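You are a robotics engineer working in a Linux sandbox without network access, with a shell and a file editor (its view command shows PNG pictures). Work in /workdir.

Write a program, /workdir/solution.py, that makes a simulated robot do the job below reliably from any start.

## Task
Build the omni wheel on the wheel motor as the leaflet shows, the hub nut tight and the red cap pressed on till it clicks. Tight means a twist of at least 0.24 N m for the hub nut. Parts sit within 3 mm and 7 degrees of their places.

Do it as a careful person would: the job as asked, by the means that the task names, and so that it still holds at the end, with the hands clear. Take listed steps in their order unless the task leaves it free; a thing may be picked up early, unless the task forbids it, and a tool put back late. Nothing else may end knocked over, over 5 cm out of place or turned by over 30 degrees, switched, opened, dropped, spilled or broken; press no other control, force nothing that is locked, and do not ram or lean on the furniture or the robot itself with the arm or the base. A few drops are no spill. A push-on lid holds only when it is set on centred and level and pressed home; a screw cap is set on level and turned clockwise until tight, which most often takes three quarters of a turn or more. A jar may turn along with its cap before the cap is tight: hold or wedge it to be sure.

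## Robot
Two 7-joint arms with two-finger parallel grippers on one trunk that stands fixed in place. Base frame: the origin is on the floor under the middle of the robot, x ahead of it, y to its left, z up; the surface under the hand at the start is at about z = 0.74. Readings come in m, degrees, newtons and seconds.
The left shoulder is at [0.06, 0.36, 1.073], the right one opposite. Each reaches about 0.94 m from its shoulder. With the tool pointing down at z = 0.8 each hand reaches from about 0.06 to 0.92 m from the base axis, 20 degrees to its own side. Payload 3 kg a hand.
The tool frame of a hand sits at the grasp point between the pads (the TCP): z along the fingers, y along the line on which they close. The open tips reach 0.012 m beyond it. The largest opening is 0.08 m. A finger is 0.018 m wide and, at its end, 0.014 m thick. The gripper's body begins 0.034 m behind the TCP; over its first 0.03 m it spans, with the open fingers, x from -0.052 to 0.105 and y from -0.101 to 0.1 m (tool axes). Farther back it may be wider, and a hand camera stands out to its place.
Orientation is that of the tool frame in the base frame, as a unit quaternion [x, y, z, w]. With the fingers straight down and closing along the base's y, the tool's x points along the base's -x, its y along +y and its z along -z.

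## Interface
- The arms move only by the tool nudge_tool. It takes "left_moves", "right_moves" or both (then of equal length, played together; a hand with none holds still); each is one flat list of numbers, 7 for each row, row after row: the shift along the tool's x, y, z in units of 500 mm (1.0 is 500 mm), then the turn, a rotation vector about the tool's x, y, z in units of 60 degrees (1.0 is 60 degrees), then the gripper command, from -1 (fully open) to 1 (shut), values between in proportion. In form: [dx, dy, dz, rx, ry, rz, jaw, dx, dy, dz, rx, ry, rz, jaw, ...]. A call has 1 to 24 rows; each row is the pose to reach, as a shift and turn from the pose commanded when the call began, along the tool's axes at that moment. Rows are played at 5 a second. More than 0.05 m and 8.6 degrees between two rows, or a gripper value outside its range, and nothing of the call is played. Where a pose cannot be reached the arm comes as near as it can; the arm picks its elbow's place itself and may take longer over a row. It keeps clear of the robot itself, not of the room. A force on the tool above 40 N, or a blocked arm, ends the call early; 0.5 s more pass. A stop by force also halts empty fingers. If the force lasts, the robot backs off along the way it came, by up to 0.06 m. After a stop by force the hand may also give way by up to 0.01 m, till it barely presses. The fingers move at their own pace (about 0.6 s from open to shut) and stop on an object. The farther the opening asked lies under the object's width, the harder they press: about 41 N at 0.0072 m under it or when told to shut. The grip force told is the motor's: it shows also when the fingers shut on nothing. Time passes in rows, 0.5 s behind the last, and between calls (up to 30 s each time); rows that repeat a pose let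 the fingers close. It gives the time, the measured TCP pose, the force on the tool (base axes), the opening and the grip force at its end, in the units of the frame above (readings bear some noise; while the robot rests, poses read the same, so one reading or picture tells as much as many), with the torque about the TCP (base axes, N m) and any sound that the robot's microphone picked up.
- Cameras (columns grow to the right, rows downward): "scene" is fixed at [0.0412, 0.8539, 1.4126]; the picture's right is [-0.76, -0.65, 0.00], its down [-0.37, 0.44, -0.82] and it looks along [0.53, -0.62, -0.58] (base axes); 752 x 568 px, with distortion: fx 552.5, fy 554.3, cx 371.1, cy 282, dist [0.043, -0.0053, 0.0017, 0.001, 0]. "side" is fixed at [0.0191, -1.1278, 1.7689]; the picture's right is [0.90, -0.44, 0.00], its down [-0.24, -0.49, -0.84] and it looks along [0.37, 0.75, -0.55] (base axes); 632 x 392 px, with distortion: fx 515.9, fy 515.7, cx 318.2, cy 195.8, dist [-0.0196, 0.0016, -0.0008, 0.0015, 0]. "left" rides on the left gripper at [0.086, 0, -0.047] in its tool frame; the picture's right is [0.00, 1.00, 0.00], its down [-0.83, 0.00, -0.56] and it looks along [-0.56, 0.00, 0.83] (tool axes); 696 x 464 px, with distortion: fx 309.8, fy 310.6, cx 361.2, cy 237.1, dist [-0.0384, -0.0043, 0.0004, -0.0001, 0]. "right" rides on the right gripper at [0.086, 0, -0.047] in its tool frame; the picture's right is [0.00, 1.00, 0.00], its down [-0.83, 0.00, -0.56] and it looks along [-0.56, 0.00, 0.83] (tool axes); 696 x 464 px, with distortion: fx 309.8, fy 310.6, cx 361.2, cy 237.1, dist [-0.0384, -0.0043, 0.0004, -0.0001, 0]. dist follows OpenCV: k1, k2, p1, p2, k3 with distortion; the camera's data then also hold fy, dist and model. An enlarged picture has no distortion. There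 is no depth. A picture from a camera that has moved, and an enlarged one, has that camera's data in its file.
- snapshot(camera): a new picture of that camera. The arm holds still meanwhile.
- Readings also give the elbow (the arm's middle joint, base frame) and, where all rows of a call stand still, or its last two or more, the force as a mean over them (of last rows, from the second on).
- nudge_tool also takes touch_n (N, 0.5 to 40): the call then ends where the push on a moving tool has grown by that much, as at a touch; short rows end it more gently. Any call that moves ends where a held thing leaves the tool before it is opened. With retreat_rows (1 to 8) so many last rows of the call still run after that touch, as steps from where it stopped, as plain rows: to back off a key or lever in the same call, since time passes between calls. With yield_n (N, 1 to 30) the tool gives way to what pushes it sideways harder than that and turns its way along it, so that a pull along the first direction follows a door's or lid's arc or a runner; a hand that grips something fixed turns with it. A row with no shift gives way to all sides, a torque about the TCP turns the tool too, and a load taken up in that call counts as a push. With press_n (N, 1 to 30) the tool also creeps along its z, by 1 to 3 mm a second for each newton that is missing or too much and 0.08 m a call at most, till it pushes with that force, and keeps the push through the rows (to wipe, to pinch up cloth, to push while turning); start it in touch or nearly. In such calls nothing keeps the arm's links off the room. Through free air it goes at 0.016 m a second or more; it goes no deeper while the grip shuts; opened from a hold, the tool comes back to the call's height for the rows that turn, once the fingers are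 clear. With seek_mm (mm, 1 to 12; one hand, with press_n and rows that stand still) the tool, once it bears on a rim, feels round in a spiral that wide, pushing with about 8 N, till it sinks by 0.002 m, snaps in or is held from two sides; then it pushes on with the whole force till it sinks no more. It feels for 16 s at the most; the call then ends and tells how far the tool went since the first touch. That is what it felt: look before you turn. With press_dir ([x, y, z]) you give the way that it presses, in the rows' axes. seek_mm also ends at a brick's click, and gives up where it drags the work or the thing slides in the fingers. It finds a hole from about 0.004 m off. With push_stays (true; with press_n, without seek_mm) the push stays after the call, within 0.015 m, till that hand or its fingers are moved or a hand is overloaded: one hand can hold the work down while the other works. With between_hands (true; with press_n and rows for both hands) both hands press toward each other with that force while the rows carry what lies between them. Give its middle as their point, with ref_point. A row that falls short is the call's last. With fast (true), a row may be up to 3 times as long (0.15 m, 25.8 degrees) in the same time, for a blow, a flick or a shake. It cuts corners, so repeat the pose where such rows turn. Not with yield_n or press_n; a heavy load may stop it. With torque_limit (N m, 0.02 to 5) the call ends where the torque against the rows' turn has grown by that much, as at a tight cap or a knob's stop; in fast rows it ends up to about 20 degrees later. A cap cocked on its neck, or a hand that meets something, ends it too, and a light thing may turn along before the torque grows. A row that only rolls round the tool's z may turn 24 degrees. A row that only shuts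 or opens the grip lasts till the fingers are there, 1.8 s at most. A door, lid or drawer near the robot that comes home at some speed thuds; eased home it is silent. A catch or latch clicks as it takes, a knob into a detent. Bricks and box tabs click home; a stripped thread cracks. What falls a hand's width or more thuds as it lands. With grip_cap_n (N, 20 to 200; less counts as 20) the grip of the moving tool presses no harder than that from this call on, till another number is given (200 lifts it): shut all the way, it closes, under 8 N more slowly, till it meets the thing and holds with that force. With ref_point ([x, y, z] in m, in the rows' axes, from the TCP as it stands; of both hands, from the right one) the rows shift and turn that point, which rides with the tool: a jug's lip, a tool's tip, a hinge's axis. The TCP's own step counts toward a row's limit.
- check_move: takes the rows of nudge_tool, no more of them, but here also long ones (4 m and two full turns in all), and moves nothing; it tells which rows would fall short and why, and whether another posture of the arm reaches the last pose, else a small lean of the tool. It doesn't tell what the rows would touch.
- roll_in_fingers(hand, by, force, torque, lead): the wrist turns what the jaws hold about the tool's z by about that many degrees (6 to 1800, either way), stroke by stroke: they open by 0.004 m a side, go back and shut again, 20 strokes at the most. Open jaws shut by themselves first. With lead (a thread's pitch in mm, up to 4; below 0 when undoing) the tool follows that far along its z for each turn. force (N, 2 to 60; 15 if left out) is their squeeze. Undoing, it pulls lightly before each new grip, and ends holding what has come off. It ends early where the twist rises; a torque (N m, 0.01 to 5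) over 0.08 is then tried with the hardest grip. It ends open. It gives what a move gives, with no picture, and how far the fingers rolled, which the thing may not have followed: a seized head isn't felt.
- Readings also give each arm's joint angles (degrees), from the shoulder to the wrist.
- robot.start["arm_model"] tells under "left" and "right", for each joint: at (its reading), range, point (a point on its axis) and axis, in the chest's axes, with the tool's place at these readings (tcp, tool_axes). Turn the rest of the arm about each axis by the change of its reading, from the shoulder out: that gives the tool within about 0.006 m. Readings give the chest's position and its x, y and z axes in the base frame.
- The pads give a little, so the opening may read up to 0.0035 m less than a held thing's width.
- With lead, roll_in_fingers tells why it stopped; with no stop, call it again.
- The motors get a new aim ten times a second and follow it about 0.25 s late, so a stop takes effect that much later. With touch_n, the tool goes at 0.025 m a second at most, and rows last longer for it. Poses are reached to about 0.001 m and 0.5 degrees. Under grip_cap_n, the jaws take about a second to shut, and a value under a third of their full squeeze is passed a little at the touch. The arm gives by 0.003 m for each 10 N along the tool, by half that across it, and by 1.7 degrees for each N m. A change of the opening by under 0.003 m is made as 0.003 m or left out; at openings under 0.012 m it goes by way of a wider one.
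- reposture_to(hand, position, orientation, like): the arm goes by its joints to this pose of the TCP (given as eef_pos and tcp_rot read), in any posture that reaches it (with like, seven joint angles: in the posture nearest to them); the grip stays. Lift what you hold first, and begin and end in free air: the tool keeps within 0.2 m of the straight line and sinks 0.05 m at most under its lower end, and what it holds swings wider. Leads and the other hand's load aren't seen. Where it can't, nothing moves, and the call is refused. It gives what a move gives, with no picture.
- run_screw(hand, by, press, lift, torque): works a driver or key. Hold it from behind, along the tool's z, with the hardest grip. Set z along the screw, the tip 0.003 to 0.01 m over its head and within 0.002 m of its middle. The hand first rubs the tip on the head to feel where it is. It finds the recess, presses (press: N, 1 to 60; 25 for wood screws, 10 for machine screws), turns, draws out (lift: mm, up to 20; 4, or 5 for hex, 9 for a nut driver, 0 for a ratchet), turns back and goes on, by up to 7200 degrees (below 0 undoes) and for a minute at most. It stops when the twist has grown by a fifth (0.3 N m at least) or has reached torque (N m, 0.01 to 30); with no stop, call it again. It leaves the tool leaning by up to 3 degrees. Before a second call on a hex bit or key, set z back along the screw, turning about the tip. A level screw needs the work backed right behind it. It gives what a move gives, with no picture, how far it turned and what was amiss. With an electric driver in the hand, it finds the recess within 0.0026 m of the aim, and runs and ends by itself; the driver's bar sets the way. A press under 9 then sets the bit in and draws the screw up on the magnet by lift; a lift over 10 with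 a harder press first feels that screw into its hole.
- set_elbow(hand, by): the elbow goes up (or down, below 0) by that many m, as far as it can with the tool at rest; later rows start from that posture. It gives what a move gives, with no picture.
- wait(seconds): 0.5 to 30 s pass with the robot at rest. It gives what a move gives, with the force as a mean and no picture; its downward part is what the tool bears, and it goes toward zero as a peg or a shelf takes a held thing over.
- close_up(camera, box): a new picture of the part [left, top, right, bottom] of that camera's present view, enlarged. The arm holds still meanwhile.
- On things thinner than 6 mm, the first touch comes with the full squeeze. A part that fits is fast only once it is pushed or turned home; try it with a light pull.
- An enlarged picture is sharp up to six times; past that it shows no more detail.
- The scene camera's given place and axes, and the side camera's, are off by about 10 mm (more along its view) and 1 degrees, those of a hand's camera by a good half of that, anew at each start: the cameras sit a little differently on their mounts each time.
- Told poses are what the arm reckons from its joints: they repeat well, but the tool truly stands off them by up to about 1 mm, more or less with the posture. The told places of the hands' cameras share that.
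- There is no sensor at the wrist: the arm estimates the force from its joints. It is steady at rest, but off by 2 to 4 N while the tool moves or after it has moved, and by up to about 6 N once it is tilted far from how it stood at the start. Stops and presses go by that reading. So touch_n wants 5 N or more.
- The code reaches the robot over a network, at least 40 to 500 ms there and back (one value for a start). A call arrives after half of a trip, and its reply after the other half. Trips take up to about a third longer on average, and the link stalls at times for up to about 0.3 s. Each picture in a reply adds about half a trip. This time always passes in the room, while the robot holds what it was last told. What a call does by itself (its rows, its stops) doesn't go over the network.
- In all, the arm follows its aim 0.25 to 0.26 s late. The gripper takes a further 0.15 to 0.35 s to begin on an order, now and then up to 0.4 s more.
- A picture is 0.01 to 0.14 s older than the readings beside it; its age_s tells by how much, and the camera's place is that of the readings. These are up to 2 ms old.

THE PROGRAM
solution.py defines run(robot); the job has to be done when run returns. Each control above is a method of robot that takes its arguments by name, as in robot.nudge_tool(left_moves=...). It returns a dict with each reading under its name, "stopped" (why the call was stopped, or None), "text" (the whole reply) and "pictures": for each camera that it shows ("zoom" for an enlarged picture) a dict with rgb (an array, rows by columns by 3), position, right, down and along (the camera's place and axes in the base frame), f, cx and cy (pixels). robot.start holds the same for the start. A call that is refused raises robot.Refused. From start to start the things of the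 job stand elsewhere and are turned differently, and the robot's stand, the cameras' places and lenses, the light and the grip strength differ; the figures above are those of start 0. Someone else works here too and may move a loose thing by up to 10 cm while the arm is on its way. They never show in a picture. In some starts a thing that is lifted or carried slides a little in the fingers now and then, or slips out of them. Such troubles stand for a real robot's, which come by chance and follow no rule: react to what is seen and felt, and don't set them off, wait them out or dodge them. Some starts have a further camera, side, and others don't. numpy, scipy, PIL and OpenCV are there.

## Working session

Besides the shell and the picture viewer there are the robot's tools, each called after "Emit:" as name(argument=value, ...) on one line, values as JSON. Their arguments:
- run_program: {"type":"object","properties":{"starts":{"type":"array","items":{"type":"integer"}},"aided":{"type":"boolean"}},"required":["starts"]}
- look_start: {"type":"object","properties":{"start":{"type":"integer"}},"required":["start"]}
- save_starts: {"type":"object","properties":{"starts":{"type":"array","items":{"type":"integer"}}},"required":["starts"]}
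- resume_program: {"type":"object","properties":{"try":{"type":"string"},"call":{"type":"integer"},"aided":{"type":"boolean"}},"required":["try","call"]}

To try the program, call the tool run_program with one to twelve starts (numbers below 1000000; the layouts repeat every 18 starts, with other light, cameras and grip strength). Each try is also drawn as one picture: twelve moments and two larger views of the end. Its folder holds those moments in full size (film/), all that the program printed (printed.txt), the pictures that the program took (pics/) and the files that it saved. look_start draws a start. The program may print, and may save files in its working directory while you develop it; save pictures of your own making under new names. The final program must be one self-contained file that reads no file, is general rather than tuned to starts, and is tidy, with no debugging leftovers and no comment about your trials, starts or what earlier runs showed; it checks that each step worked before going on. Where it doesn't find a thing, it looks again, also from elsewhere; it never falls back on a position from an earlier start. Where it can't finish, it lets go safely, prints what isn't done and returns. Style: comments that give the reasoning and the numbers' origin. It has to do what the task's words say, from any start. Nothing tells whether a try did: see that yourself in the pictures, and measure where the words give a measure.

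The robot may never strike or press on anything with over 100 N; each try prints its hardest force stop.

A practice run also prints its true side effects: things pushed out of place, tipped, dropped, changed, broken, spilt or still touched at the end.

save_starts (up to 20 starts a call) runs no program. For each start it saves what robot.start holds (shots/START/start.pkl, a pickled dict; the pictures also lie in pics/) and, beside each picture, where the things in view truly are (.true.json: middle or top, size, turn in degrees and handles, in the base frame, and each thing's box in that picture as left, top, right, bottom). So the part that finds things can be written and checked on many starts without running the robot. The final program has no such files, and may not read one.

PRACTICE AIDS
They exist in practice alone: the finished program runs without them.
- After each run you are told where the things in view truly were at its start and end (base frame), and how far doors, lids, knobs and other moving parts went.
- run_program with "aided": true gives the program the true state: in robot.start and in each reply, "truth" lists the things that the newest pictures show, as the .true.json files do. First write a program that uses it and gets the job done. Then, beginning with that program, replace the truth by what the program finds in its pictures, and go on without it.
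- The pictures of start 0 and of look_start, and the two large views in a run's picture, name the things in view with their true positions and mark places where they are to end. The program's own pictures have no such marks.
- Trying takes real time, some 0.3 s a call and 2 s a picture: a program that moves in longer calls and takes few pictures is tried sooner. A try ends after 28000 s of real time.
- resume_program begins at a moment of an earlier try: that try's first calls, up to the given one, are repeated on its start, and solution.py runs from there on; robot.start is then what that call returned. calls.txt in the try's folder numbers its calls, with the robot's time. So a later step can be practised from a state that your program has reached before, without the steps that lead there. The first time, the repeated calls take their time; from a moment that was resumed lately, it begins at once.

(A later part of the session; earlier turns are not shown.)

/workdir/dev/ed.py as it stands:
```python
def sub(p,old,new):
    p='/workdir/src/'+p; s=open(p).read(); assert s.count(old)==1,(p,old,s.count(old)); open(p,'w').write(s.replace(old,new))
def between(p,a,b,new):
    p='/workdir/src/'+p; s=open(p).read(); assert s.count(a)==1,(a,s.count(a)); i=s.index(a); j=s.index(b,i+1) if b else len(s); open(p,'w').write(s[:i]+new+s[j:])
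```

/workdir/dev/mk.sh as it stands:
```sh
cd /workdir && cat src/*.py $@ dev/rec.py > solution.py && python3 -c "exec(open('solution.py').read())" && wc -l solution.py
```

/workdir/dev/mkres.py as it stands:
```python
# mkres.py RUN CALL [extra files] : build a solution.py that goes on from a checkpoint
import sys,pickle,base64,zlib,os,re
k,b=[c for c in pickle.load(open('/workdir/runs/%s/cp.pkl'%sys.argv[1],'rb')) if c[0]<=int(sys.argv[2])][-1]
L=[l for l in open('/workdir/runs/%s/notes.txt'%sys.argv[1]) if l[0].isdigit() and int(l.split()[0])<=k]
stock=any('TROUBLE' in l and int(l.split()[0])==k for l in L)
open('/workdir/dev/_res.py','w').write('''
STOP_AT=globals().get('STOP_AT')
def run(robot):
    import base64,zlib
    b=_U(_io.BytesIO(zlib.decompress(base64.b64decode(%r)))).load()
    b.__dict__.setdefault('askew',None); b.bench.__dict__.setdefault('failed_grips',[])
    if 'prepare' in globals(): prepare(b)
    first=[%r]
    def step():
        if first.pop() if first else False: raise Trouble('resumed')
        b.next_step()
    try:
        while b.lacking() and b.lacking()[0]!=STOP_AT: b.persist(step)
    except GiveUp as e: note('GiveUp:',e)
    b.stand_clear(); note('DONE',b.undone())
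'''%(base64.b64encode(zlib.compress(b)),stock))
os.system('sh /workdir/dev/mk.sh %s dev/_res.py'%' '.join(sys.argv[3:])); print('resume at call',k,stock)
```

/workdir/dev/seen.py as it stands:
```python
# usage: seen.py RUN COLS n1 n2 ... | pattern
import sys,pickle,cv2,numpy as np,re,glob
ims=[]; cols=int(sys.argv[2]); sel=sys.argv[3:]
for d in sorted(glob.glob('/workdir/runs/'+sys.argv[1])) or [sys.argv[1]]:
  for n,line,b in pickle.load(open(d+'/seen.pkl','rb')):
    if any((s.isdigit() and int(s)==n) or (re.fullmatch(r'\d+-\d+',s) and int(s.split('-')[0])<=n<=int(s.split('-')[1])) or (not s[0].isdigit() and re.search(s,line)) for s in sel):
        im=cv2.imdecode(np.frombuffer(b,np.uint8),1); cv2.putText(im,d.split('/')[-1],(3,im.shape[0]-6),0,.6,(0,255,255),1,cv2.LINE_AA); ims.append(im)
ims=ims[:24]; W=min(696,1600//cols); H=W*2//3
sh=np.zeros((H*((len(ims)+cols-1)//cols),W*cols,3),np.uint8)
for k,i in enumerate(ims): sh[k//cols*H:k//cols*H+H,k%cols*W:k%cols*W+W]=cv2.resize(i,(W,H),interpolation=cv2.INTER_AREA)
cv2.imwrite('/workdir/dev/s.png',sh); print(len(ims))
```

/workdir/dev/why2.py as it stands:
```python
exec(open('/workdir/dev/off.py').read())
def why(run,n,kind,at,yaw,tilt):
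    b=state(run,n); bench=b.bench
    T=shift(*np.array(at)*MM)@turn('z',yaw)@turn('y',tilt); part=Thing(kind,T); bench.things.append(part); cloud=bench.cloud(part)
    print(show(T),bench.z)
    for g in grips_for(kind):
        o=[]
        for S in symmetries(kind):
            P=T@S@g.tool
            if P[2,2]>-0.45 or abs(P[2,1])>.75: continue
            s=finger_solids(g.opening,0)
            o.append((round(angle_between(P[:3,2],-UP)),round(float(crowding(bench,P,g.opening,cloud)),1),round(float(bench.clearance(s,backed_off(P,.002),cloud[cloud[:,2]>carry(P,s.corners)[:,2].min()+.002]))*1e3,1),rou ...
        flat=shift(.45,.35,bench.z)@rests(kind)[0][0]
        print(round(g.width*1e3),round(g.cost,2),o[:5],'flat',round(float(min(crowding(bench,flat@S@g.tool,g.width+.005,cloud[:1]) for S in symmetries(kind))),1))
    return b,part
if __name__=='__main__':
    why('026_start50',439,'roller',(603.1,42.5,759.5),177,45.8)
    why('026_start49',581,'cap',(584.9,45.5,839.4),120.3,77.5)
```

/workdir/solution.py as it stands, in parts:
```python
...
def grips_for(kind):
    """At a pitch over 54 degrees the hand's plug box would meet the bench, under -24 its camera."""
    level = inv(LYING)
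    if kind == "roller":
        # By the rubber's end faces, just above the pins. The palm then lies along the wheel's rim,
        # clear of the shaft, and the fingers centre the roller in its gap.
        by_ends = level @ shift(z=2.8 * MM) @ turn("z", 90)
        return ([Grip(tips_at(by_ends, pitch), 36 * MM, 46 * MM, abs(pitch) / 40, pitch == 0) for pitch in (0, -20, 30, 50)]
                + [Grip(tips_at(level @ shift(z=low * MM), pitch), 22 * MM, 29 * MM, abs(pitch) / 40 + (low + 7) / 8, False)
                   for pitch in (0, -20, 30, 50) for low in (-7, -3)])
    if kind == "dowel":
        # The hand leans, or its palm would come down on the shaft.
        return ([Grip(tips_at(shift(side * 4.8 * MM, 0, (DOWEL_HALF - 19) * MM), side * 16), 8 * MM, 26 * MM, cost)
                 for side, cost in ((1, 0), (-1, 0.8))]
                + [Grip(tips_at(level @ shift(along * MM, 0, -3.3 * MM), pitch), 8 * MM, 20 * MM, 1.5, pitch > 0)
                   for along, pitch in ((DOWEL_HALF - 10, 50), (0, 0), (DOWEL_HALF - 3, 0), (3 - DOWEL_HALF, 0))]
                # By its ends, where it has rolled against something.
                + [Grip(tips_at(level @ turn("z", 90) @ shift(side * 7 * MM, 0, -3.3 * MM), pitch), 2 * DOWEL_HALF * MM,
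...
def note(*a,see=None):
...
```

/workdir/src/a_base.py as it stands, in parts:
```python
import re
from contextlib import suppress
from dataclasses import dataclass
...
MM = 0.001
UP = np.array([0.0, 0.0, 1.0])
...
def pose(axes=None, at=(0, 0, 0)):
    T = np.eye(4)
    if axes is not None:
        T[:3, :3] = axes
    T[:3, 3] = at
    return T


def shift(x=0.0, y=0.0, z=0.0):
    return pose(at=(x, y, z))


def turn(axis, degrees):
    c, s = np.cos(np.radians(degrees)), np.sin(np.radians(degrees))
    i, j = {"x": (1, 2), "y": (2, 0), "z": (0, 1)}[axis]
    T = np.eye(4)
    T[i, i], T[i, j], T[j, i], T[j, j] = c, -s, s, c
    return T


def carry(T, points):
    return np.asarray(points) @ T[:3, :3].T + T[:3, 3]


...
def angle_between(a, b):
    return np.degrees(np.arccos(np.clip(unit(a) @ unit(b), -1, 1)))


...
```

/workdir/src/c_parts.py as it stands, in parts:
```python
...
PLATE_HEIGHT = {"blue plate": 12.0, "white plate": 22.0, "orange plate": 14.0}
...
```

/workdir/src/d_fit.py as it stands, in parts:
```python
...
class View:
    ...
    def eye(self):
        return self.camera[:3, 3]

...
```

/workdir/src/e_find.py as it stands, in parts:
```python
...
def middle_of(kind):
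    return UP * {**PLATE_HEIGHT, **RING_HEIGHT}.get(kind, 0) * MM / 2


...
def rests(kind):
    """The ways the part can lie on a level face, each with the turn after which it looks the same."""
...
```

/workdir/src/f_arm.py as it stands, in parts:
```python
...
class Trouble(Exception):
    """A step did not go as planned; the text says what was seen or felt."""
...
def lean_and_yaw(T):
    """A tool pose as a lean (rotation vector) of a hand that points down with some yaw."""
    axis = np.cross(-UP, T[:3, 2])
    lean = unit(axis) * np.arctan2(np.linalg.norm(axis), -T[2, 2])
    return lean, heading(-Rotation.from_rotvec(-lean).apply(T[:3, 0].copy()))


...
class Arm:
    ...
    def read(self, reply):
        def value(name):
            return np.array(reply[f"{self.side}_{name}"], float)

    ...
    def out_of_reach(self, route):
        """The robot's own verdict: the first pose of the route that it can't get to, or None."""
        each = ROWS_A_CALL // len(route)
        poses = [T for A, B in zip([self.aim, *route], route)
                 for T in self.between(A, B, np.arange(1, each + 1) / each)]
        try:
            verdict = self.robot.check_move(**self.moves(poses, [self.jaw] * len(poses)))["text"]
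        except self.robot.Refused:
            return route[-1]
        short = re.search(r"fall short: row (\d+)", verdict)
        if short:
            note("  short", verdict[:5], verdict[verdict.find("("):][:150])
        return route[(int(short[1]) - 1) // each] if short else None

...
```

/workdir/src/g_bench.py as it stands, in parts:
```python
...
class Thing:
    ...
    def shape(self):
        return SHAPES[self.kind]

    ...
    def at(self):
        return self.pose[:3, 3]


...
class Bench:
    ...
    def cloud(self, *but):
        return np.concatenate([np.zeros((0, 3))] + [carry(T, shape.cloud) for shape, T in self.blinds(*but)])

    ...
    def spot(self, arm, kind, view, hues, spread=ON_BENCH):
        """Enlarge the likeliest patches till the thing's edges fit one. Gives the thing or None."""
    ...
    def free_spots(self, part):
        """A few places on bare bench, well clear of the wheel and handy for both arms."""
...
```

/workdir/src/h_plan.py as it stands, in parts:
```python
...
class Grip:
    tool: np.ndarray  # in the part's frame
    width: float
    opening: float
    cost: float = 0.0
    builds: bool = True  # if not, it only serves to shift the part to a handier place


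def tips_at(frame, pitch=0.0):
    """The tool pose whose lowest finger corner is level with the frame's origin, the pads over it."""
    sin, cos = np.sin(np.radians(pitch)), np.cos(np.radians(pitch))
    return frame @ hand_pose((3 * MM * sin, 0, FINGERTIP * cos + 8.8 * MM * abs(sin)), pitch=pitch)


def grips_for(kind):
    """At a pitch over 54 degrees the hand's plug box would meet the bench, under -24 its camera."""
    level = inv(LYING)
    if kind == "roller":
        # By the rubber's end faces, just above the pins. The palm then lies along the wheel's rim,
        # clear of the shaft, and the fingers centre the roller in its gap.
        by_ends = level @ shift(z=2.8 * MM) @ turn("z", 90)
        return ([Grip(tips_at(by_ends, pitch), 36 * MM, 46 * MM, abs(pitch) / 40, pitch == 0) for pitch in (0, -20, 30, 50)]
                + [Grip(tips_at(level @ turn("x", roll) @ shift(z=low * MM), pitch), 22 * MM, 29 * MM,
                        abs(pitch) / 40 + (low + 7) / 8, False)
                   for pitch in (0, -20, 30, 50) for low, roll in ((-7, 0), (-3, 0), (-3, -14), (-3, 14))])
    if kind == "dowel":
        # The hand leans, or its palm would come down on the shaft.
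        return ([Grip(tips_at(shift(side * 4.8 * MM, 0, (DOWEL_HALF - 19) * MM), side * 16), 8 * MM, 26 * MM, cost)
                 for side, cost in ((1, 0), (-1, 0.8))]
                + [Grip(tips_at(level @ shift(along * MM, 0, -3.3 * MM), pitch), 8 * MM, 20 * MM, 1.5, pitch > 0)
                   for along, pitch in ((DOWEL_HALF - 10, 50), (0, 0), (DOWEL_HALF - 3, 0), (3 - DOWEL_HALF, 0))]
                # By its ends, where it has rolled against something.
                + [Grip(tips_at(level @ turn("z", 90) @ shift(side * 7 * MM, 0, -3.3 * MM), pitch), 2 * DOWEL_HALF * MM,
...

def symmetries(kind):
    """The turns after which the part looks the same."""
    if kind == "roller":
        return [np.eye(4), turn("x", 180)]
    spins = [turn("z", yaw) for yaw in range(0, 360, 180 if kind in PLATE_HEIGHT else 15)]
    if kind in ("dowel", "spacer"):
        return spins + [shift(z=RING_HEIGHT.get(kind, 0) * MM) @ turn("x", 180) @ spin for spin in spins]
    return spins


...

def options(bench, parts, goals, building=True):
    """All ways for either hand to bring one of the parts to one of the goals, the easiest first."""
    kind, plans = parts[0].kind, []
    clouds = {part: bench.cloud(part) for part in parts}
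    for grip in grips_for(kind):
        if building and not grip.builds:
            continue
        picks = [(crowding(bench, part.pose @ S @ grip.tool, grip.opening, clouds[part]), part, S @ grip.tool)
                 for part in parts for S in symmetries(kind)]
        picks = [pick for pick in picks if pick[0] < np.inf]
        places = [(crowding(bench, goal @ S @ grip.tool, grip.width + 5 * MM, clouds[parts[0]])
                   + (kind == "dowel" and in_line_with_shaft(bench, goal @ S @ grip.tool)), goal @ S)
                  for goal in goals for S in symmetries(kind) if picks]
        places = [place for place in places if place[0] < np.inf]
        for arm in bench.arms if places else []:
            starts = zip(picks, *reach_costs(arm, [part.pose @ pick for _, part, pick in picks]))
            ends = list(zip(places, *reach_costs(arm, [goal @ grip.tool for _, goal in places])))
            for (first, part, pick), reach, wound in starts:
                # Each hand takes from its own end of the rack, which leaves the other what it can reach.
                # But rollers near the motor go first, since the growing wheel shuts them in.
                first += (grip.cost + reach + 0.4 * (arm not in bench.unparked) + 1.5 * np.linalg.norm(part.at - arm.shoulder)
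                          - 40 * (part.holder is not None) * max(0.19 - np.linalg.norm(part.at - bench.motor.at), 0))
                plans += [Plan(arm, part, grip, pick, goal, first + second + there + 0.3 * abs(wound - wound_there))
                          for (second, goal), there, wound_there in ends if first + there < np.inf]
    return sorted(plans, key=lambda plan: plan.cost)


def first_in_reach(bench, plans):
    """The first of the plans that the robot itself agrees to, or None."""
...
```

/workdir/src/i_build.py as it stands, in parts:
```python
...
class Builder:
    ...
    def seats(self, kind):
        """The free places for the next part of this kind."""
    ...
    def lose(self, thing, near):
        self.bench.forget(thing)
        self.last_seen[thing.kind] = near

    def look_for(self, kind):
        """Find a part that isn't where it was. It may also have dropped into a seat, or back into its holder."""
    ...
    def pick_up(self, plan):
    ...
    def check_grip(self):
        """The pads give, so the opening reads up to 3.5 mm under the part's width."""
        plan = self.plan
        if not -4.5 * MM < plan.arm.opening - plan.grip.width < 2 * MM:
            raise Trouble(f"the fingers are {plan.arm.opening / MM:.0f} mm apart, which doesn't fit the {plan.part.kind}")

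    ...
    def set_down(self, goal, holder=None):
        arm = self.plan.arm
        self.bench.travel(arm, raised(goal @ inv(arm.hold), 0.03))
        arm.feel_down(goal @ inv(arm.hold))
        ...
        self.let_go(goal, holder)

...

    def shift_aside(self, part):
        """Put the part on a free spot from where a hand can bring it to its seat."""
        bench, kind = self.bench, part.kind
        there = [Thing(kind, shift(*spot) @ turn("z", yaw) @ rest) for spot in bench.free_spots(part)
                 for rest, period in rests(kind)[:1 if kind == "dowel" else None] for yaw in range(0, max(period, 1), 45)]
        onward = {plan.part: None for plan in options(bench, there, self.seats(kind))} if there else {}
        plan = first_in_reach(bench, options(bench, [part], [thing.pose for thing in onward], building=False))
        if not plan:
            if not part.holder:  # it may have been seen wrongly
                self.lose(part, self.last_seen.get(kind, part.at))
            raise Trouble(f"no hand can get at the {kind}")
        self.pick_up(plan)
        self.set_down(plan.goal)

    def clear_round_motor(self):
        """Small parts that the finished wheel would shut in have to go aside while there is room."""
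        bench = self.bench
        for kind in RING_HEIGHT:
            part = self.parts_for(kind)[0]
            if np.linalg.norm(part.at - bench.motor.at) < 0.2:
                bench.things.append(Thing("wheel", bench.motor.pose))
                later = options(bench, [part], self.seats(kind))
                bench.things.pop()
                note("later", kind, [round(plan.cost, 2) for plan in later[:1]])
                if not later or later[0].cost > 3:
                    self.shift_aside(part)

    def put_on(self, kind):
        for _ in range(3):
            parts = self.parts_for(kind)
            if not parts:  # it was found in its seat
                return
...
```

```bash
cd /workdir && python3 - <<'E'
exec(open('dev/ed.py').read())
sub('h_plan.py','''                + [Grip(tips_at(level @ turn("x", roll) @ shift(z=low * MM), pitch), 22 * MM, 29 * MM,
                        abs(pitch) / 40 + (low + 7) / 8, False)
                   for pitch in (0, -20, 30, 50) for low, roll in ((-7, 0), (-3, 0), (-3, -14), (-3, 14))])''',
'''                + [Grip(tips_at(level @ shift(z=low * MM), pitch), 22 * MM, 29 * MM, abs(pitch) / 40 + (low + 7) / 8, False)
                   for pitch in (0, -20, 30, 50) for low in (-7, -3)])''')
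sub('h_plan.py','''to a handier place

''','''to a handier place
    slack: float = 4.5 * MM  # how far the opening may read under the width; the pads alone give 3.5 mm

''')
sub('h_plan.py','''def symmetries(kind):''','''def rough_grips(part):
    """Grips from all sides on a part as it lies, to get it out of a tight spot. It may turn as the fingers shut."""
    grips = []
    for yaw, pitch in product(range(0, 360, 15), (0, -20, 25, 50)):
        frame = shift(*carry(part.pose, middle_of(part.kind))) @ turn("z", yaw)
        points = carry(inv(frame) @ part.pose, part.shape.cloud)
        width = 2 * np.abs(points[np.abs(points[:, 0]) < 0.016, 1]).max()  # of what lies between the fingers
        grips.append(Grip(inv(part.pose) @ tips_at(frame @ shift(z=-3.3 * MM), pitch), width, width + 8 * MM,
                          width / 0.015 + abs(pitch) / 40, False, width - 4 * MM))
    return grips


def symmetries(kind):''')
sub('h_plan.py','''def options(bench, parts, goals, building=True):
    """All ways for either hand to bring one of the parts to one of the goals, the easiest first."""
    kind, plans = parts[0].kind, []
    clouds = {part: bench.cloud(part) for part in parts}
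    for grip in grips_for(kind):
        if building and not grip.builds:
            continue
''','''def options(bench, parts, goals, grips=None, turns=None):
    """All ways for either hand to bring one of the parts to one of the goals, the easiest first.

    Unless others are given, they use the grips that build, in all of the part's symmetries."""
    kind, plans = parts[0].kind, []
    clouds, turns = {part: bench.cloud(part) for part in parts}, turns or symmetries(kind)
    for grip in grips or [grip for grip in grips_for(kind) if grip.builds]:
''')
sub('h_plan.py','for part in parts for S in symmetries(kind)]','for part in parts for S in turns]')
sub('h_plan.py','for goal in goals for S in symmetries(kind) if picks]','for goal in goals for S in turns if picks]')
between('i_build.py','''    def shift_aside(self, part):''','''    def clear_round_motor''','''    def shift_aside(self, part):
        """Put the part on a free spot from where a hand can bring it to its seat."""
        bench, kind = self.bench, part.kind
        spots = bench.free_spots(part)
        there = [Thing(kind, shift(*spot) @ turn("z", yaw) @ rest) for spot in spots
                 for rest, period in rests(kind)[:1 if kind == "dowel" else None] for yaw in range(0, max(period, 1), 45)]
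        onward = {plan.part: None for plan in options(bench, there, self.seats(kind))} if there else {}
        plan = first_in_reach(bench, options(bench, [part], [thing.pose for thing in onward], grips_for(kind)))
        if plan:
            self.pick_up(plan)
            self.set_down(plan.goal)
        elif part.holder:
            raise Trouble(f"no hand can get at the {kind}")
        else:
            self.fish_out(part, spots)

    def fish_out(self, part, spots):
        """Take a stray part anyhow, set it down in the open, and see how it lies there."""
        bench, kind = self.bench, part.kind
        foot = np.r_[part.at[:2], carry(part.pose, part.shape.cloud)[:, 2].min()]
        goals = [shift(*(spot - foot)) @ part.pose for spot in spots if kind not in PLATE_HEIGHT]
        plan = first_in_reach(bench, options(bench, [part], goals, rough_grips(part), [np.eye(4)]))
        if not plan:
            self.lose(part, self.last_seen.get(kind, part.at))  # it may have been seen wrongly
            raise Trouble(f"no hand can get at the {kind}")
        self.pick_up(plan)
        self.set_down(plan.goal)
        self.lose(part, part.at)
        self.look_for(kind)

''')
sub('i_build.py','''        """The pads give, so the opening reads up to 3.5 mm under the part's width."""
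        plan = self.plan
        if not -4.5 * MM <''','''        plan = self.plan
        if not -plan.grip.slack <''')
E
cat > dev/x.py <<'E'

STOP_AT='orange plate'
E
python3 - <<'E'
src=open('/workdir/dev/why2.py').read().replace("if __name__=='__main__'","if 0").replace('print(','(lambda *a:0)(')
exec(src)
for a in (('026_start50',439,'roller',(603.1,42.5,759.5),177,45.8),('026_start49',581,'cap',(584.9,45.5,839.4),120.3,77.5),('026_start48',60,'dowel',(566.4,162.3,742.7),36,90)):
    b,part=why(*a); foot = np.r_[part.at[:2], carry(part.pose, part.shape.cloud)[:, 2].min()]; t=time.time()
    o=options(b.bench,[part],[shift(*(np.array([.42,.35,b.bench.z])-foot))@part.pose],rough_grips(part),[np.eye(4)])
    print(a[0],len(o),time.time()-t,[(p.arm.side,round(p.cost,1),round(p.grip.width*1e3),round(lean_and_yaw(part.pose@p.pick)[1]),round(angle_between((part.pose@p.pick)[:3,2],-UP))) for p in o[:4]])
E
python3 dev/mkres.py 026_start50 439 dev/x.py
```

```text
026_start50 14 0.5288989543914795 [('right', np.float64(3.9), 25, 15, 20), ('right', np.float64(4.0), 25, -165, 25), ('left', np.float64(4.2), 25, 15, 0), ('left', np.float64(4.2), 25, -165, 0)]
026_start49 57 1.9806408882141113 [('left', np.float64(2.9), 22, -60, 0), ('left', np.float64(3.1), 22, -60, 25), ('left', np.float64(3.2), 26, -45, 0), ('left', np.float64(3.2), 26, -75, 0)]
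026_start48 37 1.416947364807129 [('left', np.float64(2.4), 13, -135, 0), ('left', np.float64(2.5), 13, 45, 0), ('left', np.float64(2.6), 13, 45, 25), ('left', np.float64(2.8), 23, -120, 0)]
2271 solution.py
resume at call 439 True
```

Emit:
resume_program(try="026_start50", call=439)

```text
start 50: the program ran to its end; ended at 771 s after 68 calls; force stops 0; side effects: none; picture: runs/027_start50/film.png
truly, at the start (base frame, m): blue star plate middle [0.481, 0.317, 0.746], turned -112.0 degrees; white star plate middle [0.785, 0.345, 0.751], turned 73.0 degrees; orange star plate middle [0.748, 0.528, 0.747], turned 89.0 degrees; rubber roller middle [0.493, 0.122, 0.759], turned 2.0 degrees; rubber roller middle [0.494, 0.08, 0.759], turned 2.0 degrees; rubber roller middle [0.495, 0.038, 0.759], turned 2.0 degrees; rubber roller middle [0.496, -0.004, 0.759], turned 2.0 degrees; rubber roller middle [0.498, -0.046, 0.759], turned 2.0 degrees; rubber roller middle [0.499, -0.088, 0.759], turned 2.0 degrees; rubber roller middle [0.56, 0.124, 0.759], turned 2.0 degrees; rubber roller middle [0.562, 0.082, 0.759], turned 2.0 degrees; rubber roller middle [0.563, 0.04, 0.759], turned 2.0 degrees; rubber roller middle [0.564, -0.002, 0.759], turned 2.0 degrees; rubber roller middle [0.566, -0.044, 0.759], turned 2.0 degrees; rubber roller middle [0.567, -0.086, 0.759], turned 2.0 degrees; drive dowel middle [0.811, -0.088, 0.772], turned -128.0 degrees
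truly, at the end (base frame, m): blue star plate middle [0.665, 0.19, 0.798], turned -90.0 degrees; white star plate middle [0.665, 0.19, 0.815], turned 91.0 degrees; orange star plate middle [0.748, 0.528, 0.747], turned 89.0 degrees; rubber roller middle [0.727, 0.19, 0.801], turned -90.0 degrees; rubber roller middle [0.634, 0.136, 0.801], turned 150.0 degrees; rubber roller middle [0.664, 0.252, 0.823], turned 1.0 degrees; rubber roller middle [0.611, 0.22, 0.823], turned 61.0 degrees; rubber roller middle [0.696, 0.136, 0.801], turned 30.0 degrees; rubber roller middle [0.719, 0.16, 0.823], turned -119.0 degrees; rubber roller middle [0.634, 0.243, 0.801], turned 30.0 degrees; rubber roller middle [0.696, 0.244, 0.801], turned -30.0 degrees; rubber roller middle [0.603, 0.189, 0.801], turned 90.0 degrees; rubber roller middle [0.717, 0.222, 0.823], turned -59.0 degrees; rubber roller middle [0.611, 0.159, 0.823], turned 121.0 degrees; rubber roller middle [0.665, 0.128, 0.823], turned 0.0 degrees; drive dowel middle [0.665, 0.209, 0.81], turned -149.0 degrees
```

```bash
cd /workdir && python3 - <<'E'
exec(open('dev/ed.py').read())
sub('a_base.py','import re\n','''"""Build the omni wheel on the wheel motor, in the leaflet's order:

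two dowels, blue plate, six rollers, white plate, six rollers, orange plate, spacer, hub nut, red cap.

The hand cameras find each thing by its colour and measure it by fitting a model of its edges.
The holes have only half a millimetre of play, which is less than the cameras' own errors. So
just before a part goes in, it and its seat are measured by the same camera from the same place.
Hand and grip are chosen for each part by what is in reach and clear of everything else.
Each step is checked by touch and by a new picture; a part that has been moved or has fallen
is looked for, and the step is done over.
"""
import re
''')
sub('f_arm.py','''        if short:
            note("  short", verdict[:5], verdict[verdict.find("("):][:150])
''','''        note("  short", verdict[:5], verdict[verdict.find("("):][:150]) if short else None
''')
E
cat > dev/final.py <<'E'
# final.py [out] : the program without its practice notes
import ast,glob,sys
s=''.join(open(f).read() for f in sorted(glob.glob('/workdir/src/*.py'))); drop=set()
for n in ast.walk(ast.parse(s)):
    if isinstance(n,ast.Expr):
        v=n.value.body if isinstance(n.value,ast.IfExp) else n.value
        if isinstance(v,ast.Call) and getattr(v.func,'id','') in ('note','checkpoint'): drop|=set(range(n.lineno,n.end_lineno+1))
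s=''.join(l for k,l in enumerate(s.splitlines(True),1) if k not in drop)
assert 'note(' not in s and 'checkpoint' not in s
exec(compile(s,'solution','exec'),{'__name__':'__main__'}); out=(sys.argv[1:] or ['/workdir/solution.py'])[0]; open(out,'w').write(s); print(out,s.count('\n'),'lines')
E
python3 dev/final.py /tmp/final.py; python3 dev/mkres.py 026_start49 581
```

```text
/tmp/final.py 2172 lines
2279 solution.py
resume at call 581 True
```

Emit:
resume_program(try="026_start49", call=581)

```text
start 49: the program ran to its end; ended at 1275 s after 95 calls; force stops 0; side effects: none; picture: runs/028_start49/film.png
truly, at the start (base frame, m): blue star plate middle [0.426, 0.197, 0.746], turned 47.0 degrees; white star plate middle [0.423, 0.498, 0.751], turned -75.0 degrees; orange star plate middle [0.675, 0.395, 0.747], turned -117.0 degrees; rubber roller middle [0.433, -0.038, 0.759], turned -13.0 degrees; rubber roller middle [0.423, -0.079, 0.759], turned -13.0 degrees; rubber roller middle [0.413, -0.12, 0.759], turned -13.0 degrees; rubber roller middle [0.403, -0.161, 0.759], turned -13.0 degrees; rubber roller middle [0.394, -0.202, 0.759], turned -13.0 degrees; rubber roller middle [0.384, -0.243, 0.759], turned -13.0 degrees; rubber roller middle [0.499, -0.054, 0.759], turned -13.0 degrees; rubber roller middle [0.489, -0.095, 0.759], turned -13.0 degrees; rubber roller middle [0.479, -0.136, 0.759], turned -13.0 degrees; rubber roller middle [0.469, -0.177, 0.759], turned -13.0 degrees; rubber roller middle [0.46, -0.218, 0.759], turned -13.0 degrees; rubber roller middle [0.45, -0.258, 0.759], turned -13.0 degrees; drive dowel middle [0.669, -0.159, 0.772], turned -78.0 degrees
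truly, at the end (base frame, m): blue star plate middle [0.565, 0.09, 0.798], turned 90.0 degrees; white star plate middle [0.565, 0.09, 0.815], turned -90.0 degrees; orange star plate middle [0.565, 0.09, 0.833], turned -90.0 degrees; rubber roller middle [0.596, 0.036, 0.801], turned 30.0 degrees; rubber roller middle [0.503, 0.09, 0.801], turned -90.0 degrees; rubber roller middle [0.534, 0.143, 0.801], turned 30.0 degrees; rubber roller middle [0.512, 0.121, 0.823], turned 60.0 degrees; rubber roller middle [0.512, 0.058, 0.823], turned -60.0 degrees; rubber roller middle [0.619, 0.058, 0.823], turned 60.0 degrees; rubber roller middle [0.534, 0.036, 0.801], turned -30.0 degrees; rubber roller middle [0.565, 0.151, 0.823], turned 0.0 degrees; rubber roller middle [0.619, 0.12, 0.823], turned -60.0 degrees; rubber roller middle [0.627, 0.089, 0.801], turned 90.0 degrees; rubber roller middle [0.597, 0.143, 0.801], turned 150.0 degrees; rubber roller middle [0.566, 0.028, 0.823], turned 0.0 degrees; drive dowel middle [0.565, 0.109, 0.81], turned -36.0 degrees
```

```bash
cd /workdir && grep -v -E "look|checkpoint" runs/028_start49/notes.txt | cut -c1-130 | head -50; python3 dev/seen.py '028_start49' 4 'second|confirm|hold|seated'
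```

```text
0 0s TROUBLE resumed
4 1092s STEP cap 1
14 1118s   second cap 0.59 [590.7  53.1 803.4] y78.8 t21.8 False
17 1125s   second cap 0.74 [584.6  44.9 839.4] y119.3 t77.7 True
17 1125s FOUND cap [584.6  44.9 839.4] y119.3 t77.7 None
17 1125s NOPLAN cap
21 1135s plan cap left cost 2.50 of 197 -60/0 -60/0
25 1146s   confirm 0.97 [584.3  45.7 840.7] y120.4 t77.7 moved [-0.3  0.8  1.4]
29 1151s   grip 21.1 20.9 [-0.6  0.4 -0.3] [0.7 0.9 1.3]
33 1160s    TEXT stopped in row 12 (left hand): touch
33 1160s   set down cap [0.1 0.3 1.3] [ 570.  -180.   749.9] y119.3 t77.7
43 1179s   second cap 0.95 [ 571.1 -179.4  751. ] y119.7 t90.0 True
43 1179s FOUND cap [ 571.1 -179.4  751. ] y119.7 t90.0 None
43 1179s NOPLAN cap
47 1183s plan cap right cost 2.33 of 403 30/0 30/0
51 1198s   confirm 0.95 [ 570.3 -179.9  751.8] y119.8 t90.0 moved [-0.8 -0.5  0.8]
55 1203s   grip 18.6 21.0 [0.5 0.2 0.1] [-0.8  0.7  0.7]
60 1214s    TEXT stopped in row 12 (right hand): touch
60 1214s   set down cap [-0.3  0.2  1.5] [430.  240.  750.1] y119.7 t90.0
70 1234s   second cap 0.95 [429.2 240.9 750.1] y119.7 t90.0 True
70 1234s FOUND cap [429.2 240.9 750.1] y119.7 t90.0 None
71 1234s plan cap left cost 3.59 of 24 120/50 -90/40
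76 1245s   confirm 0.98 [429.1 240.5 751.1] y119.6 t90.0 moved [-0.1 -0.4  0.9]
80 1250s   grip 21.1 21.0 [-0.3 -0.1  0.7] [-0.1 -1.3  2.7]
86 1262s   hold 0.96 [-0.2  0.   0.2  0.1 -1.7 -0.1]
87 1262s   wheel orange plate 0.87 [565.3  89.8 825.5] y-90.0 t0.0
90 1267s    TEXT heard: snap | stopped in row 8 (left hand): touch
90 1267s   in cap [-0.4 -0.7  0.3] [-2.9 -1.3  0.3]
90 1267s   cap heard snap
94 1271s   seated cap 0.99 [-0.4  0.2  0.2 -1.  -0.1  0. ]
95 1275s DONE []
95 1275s real 202 cpu 65 {'wait': [7, 5.1], 'nudge_tool': [49, 84.0], 'check_move': [18, 20.2], 'snapshot': [5, 5.2], 'close_up': 
9
```

View /workdir/dev/s.png

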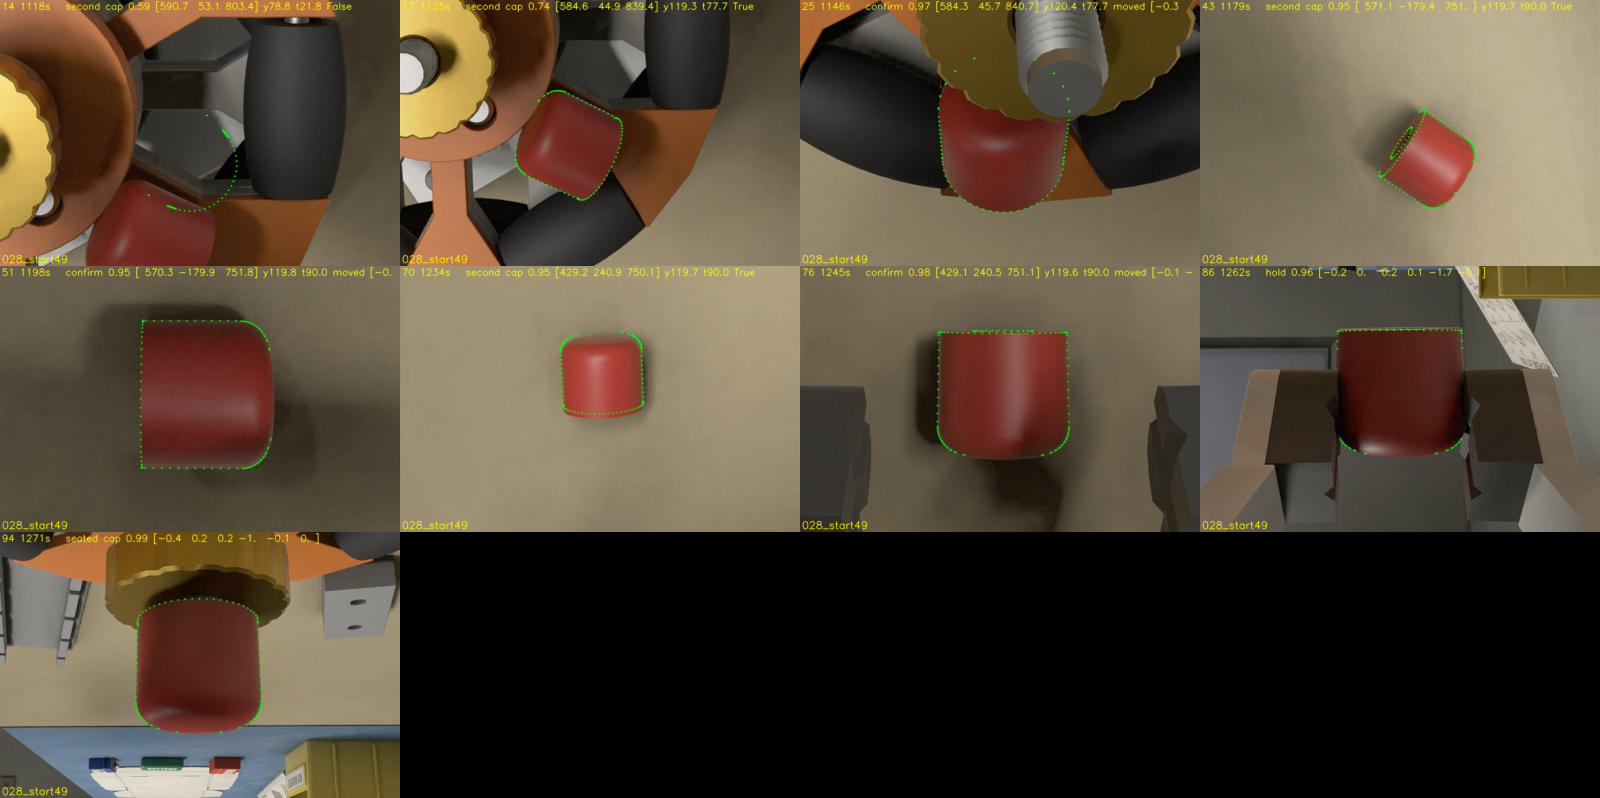

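```bash
cd /workdir && sh dev/mk.sh; df -h . | tail -1
```

```text
2264 solution.py
/dev/vda        252G  4.8G   77G   6% /
```

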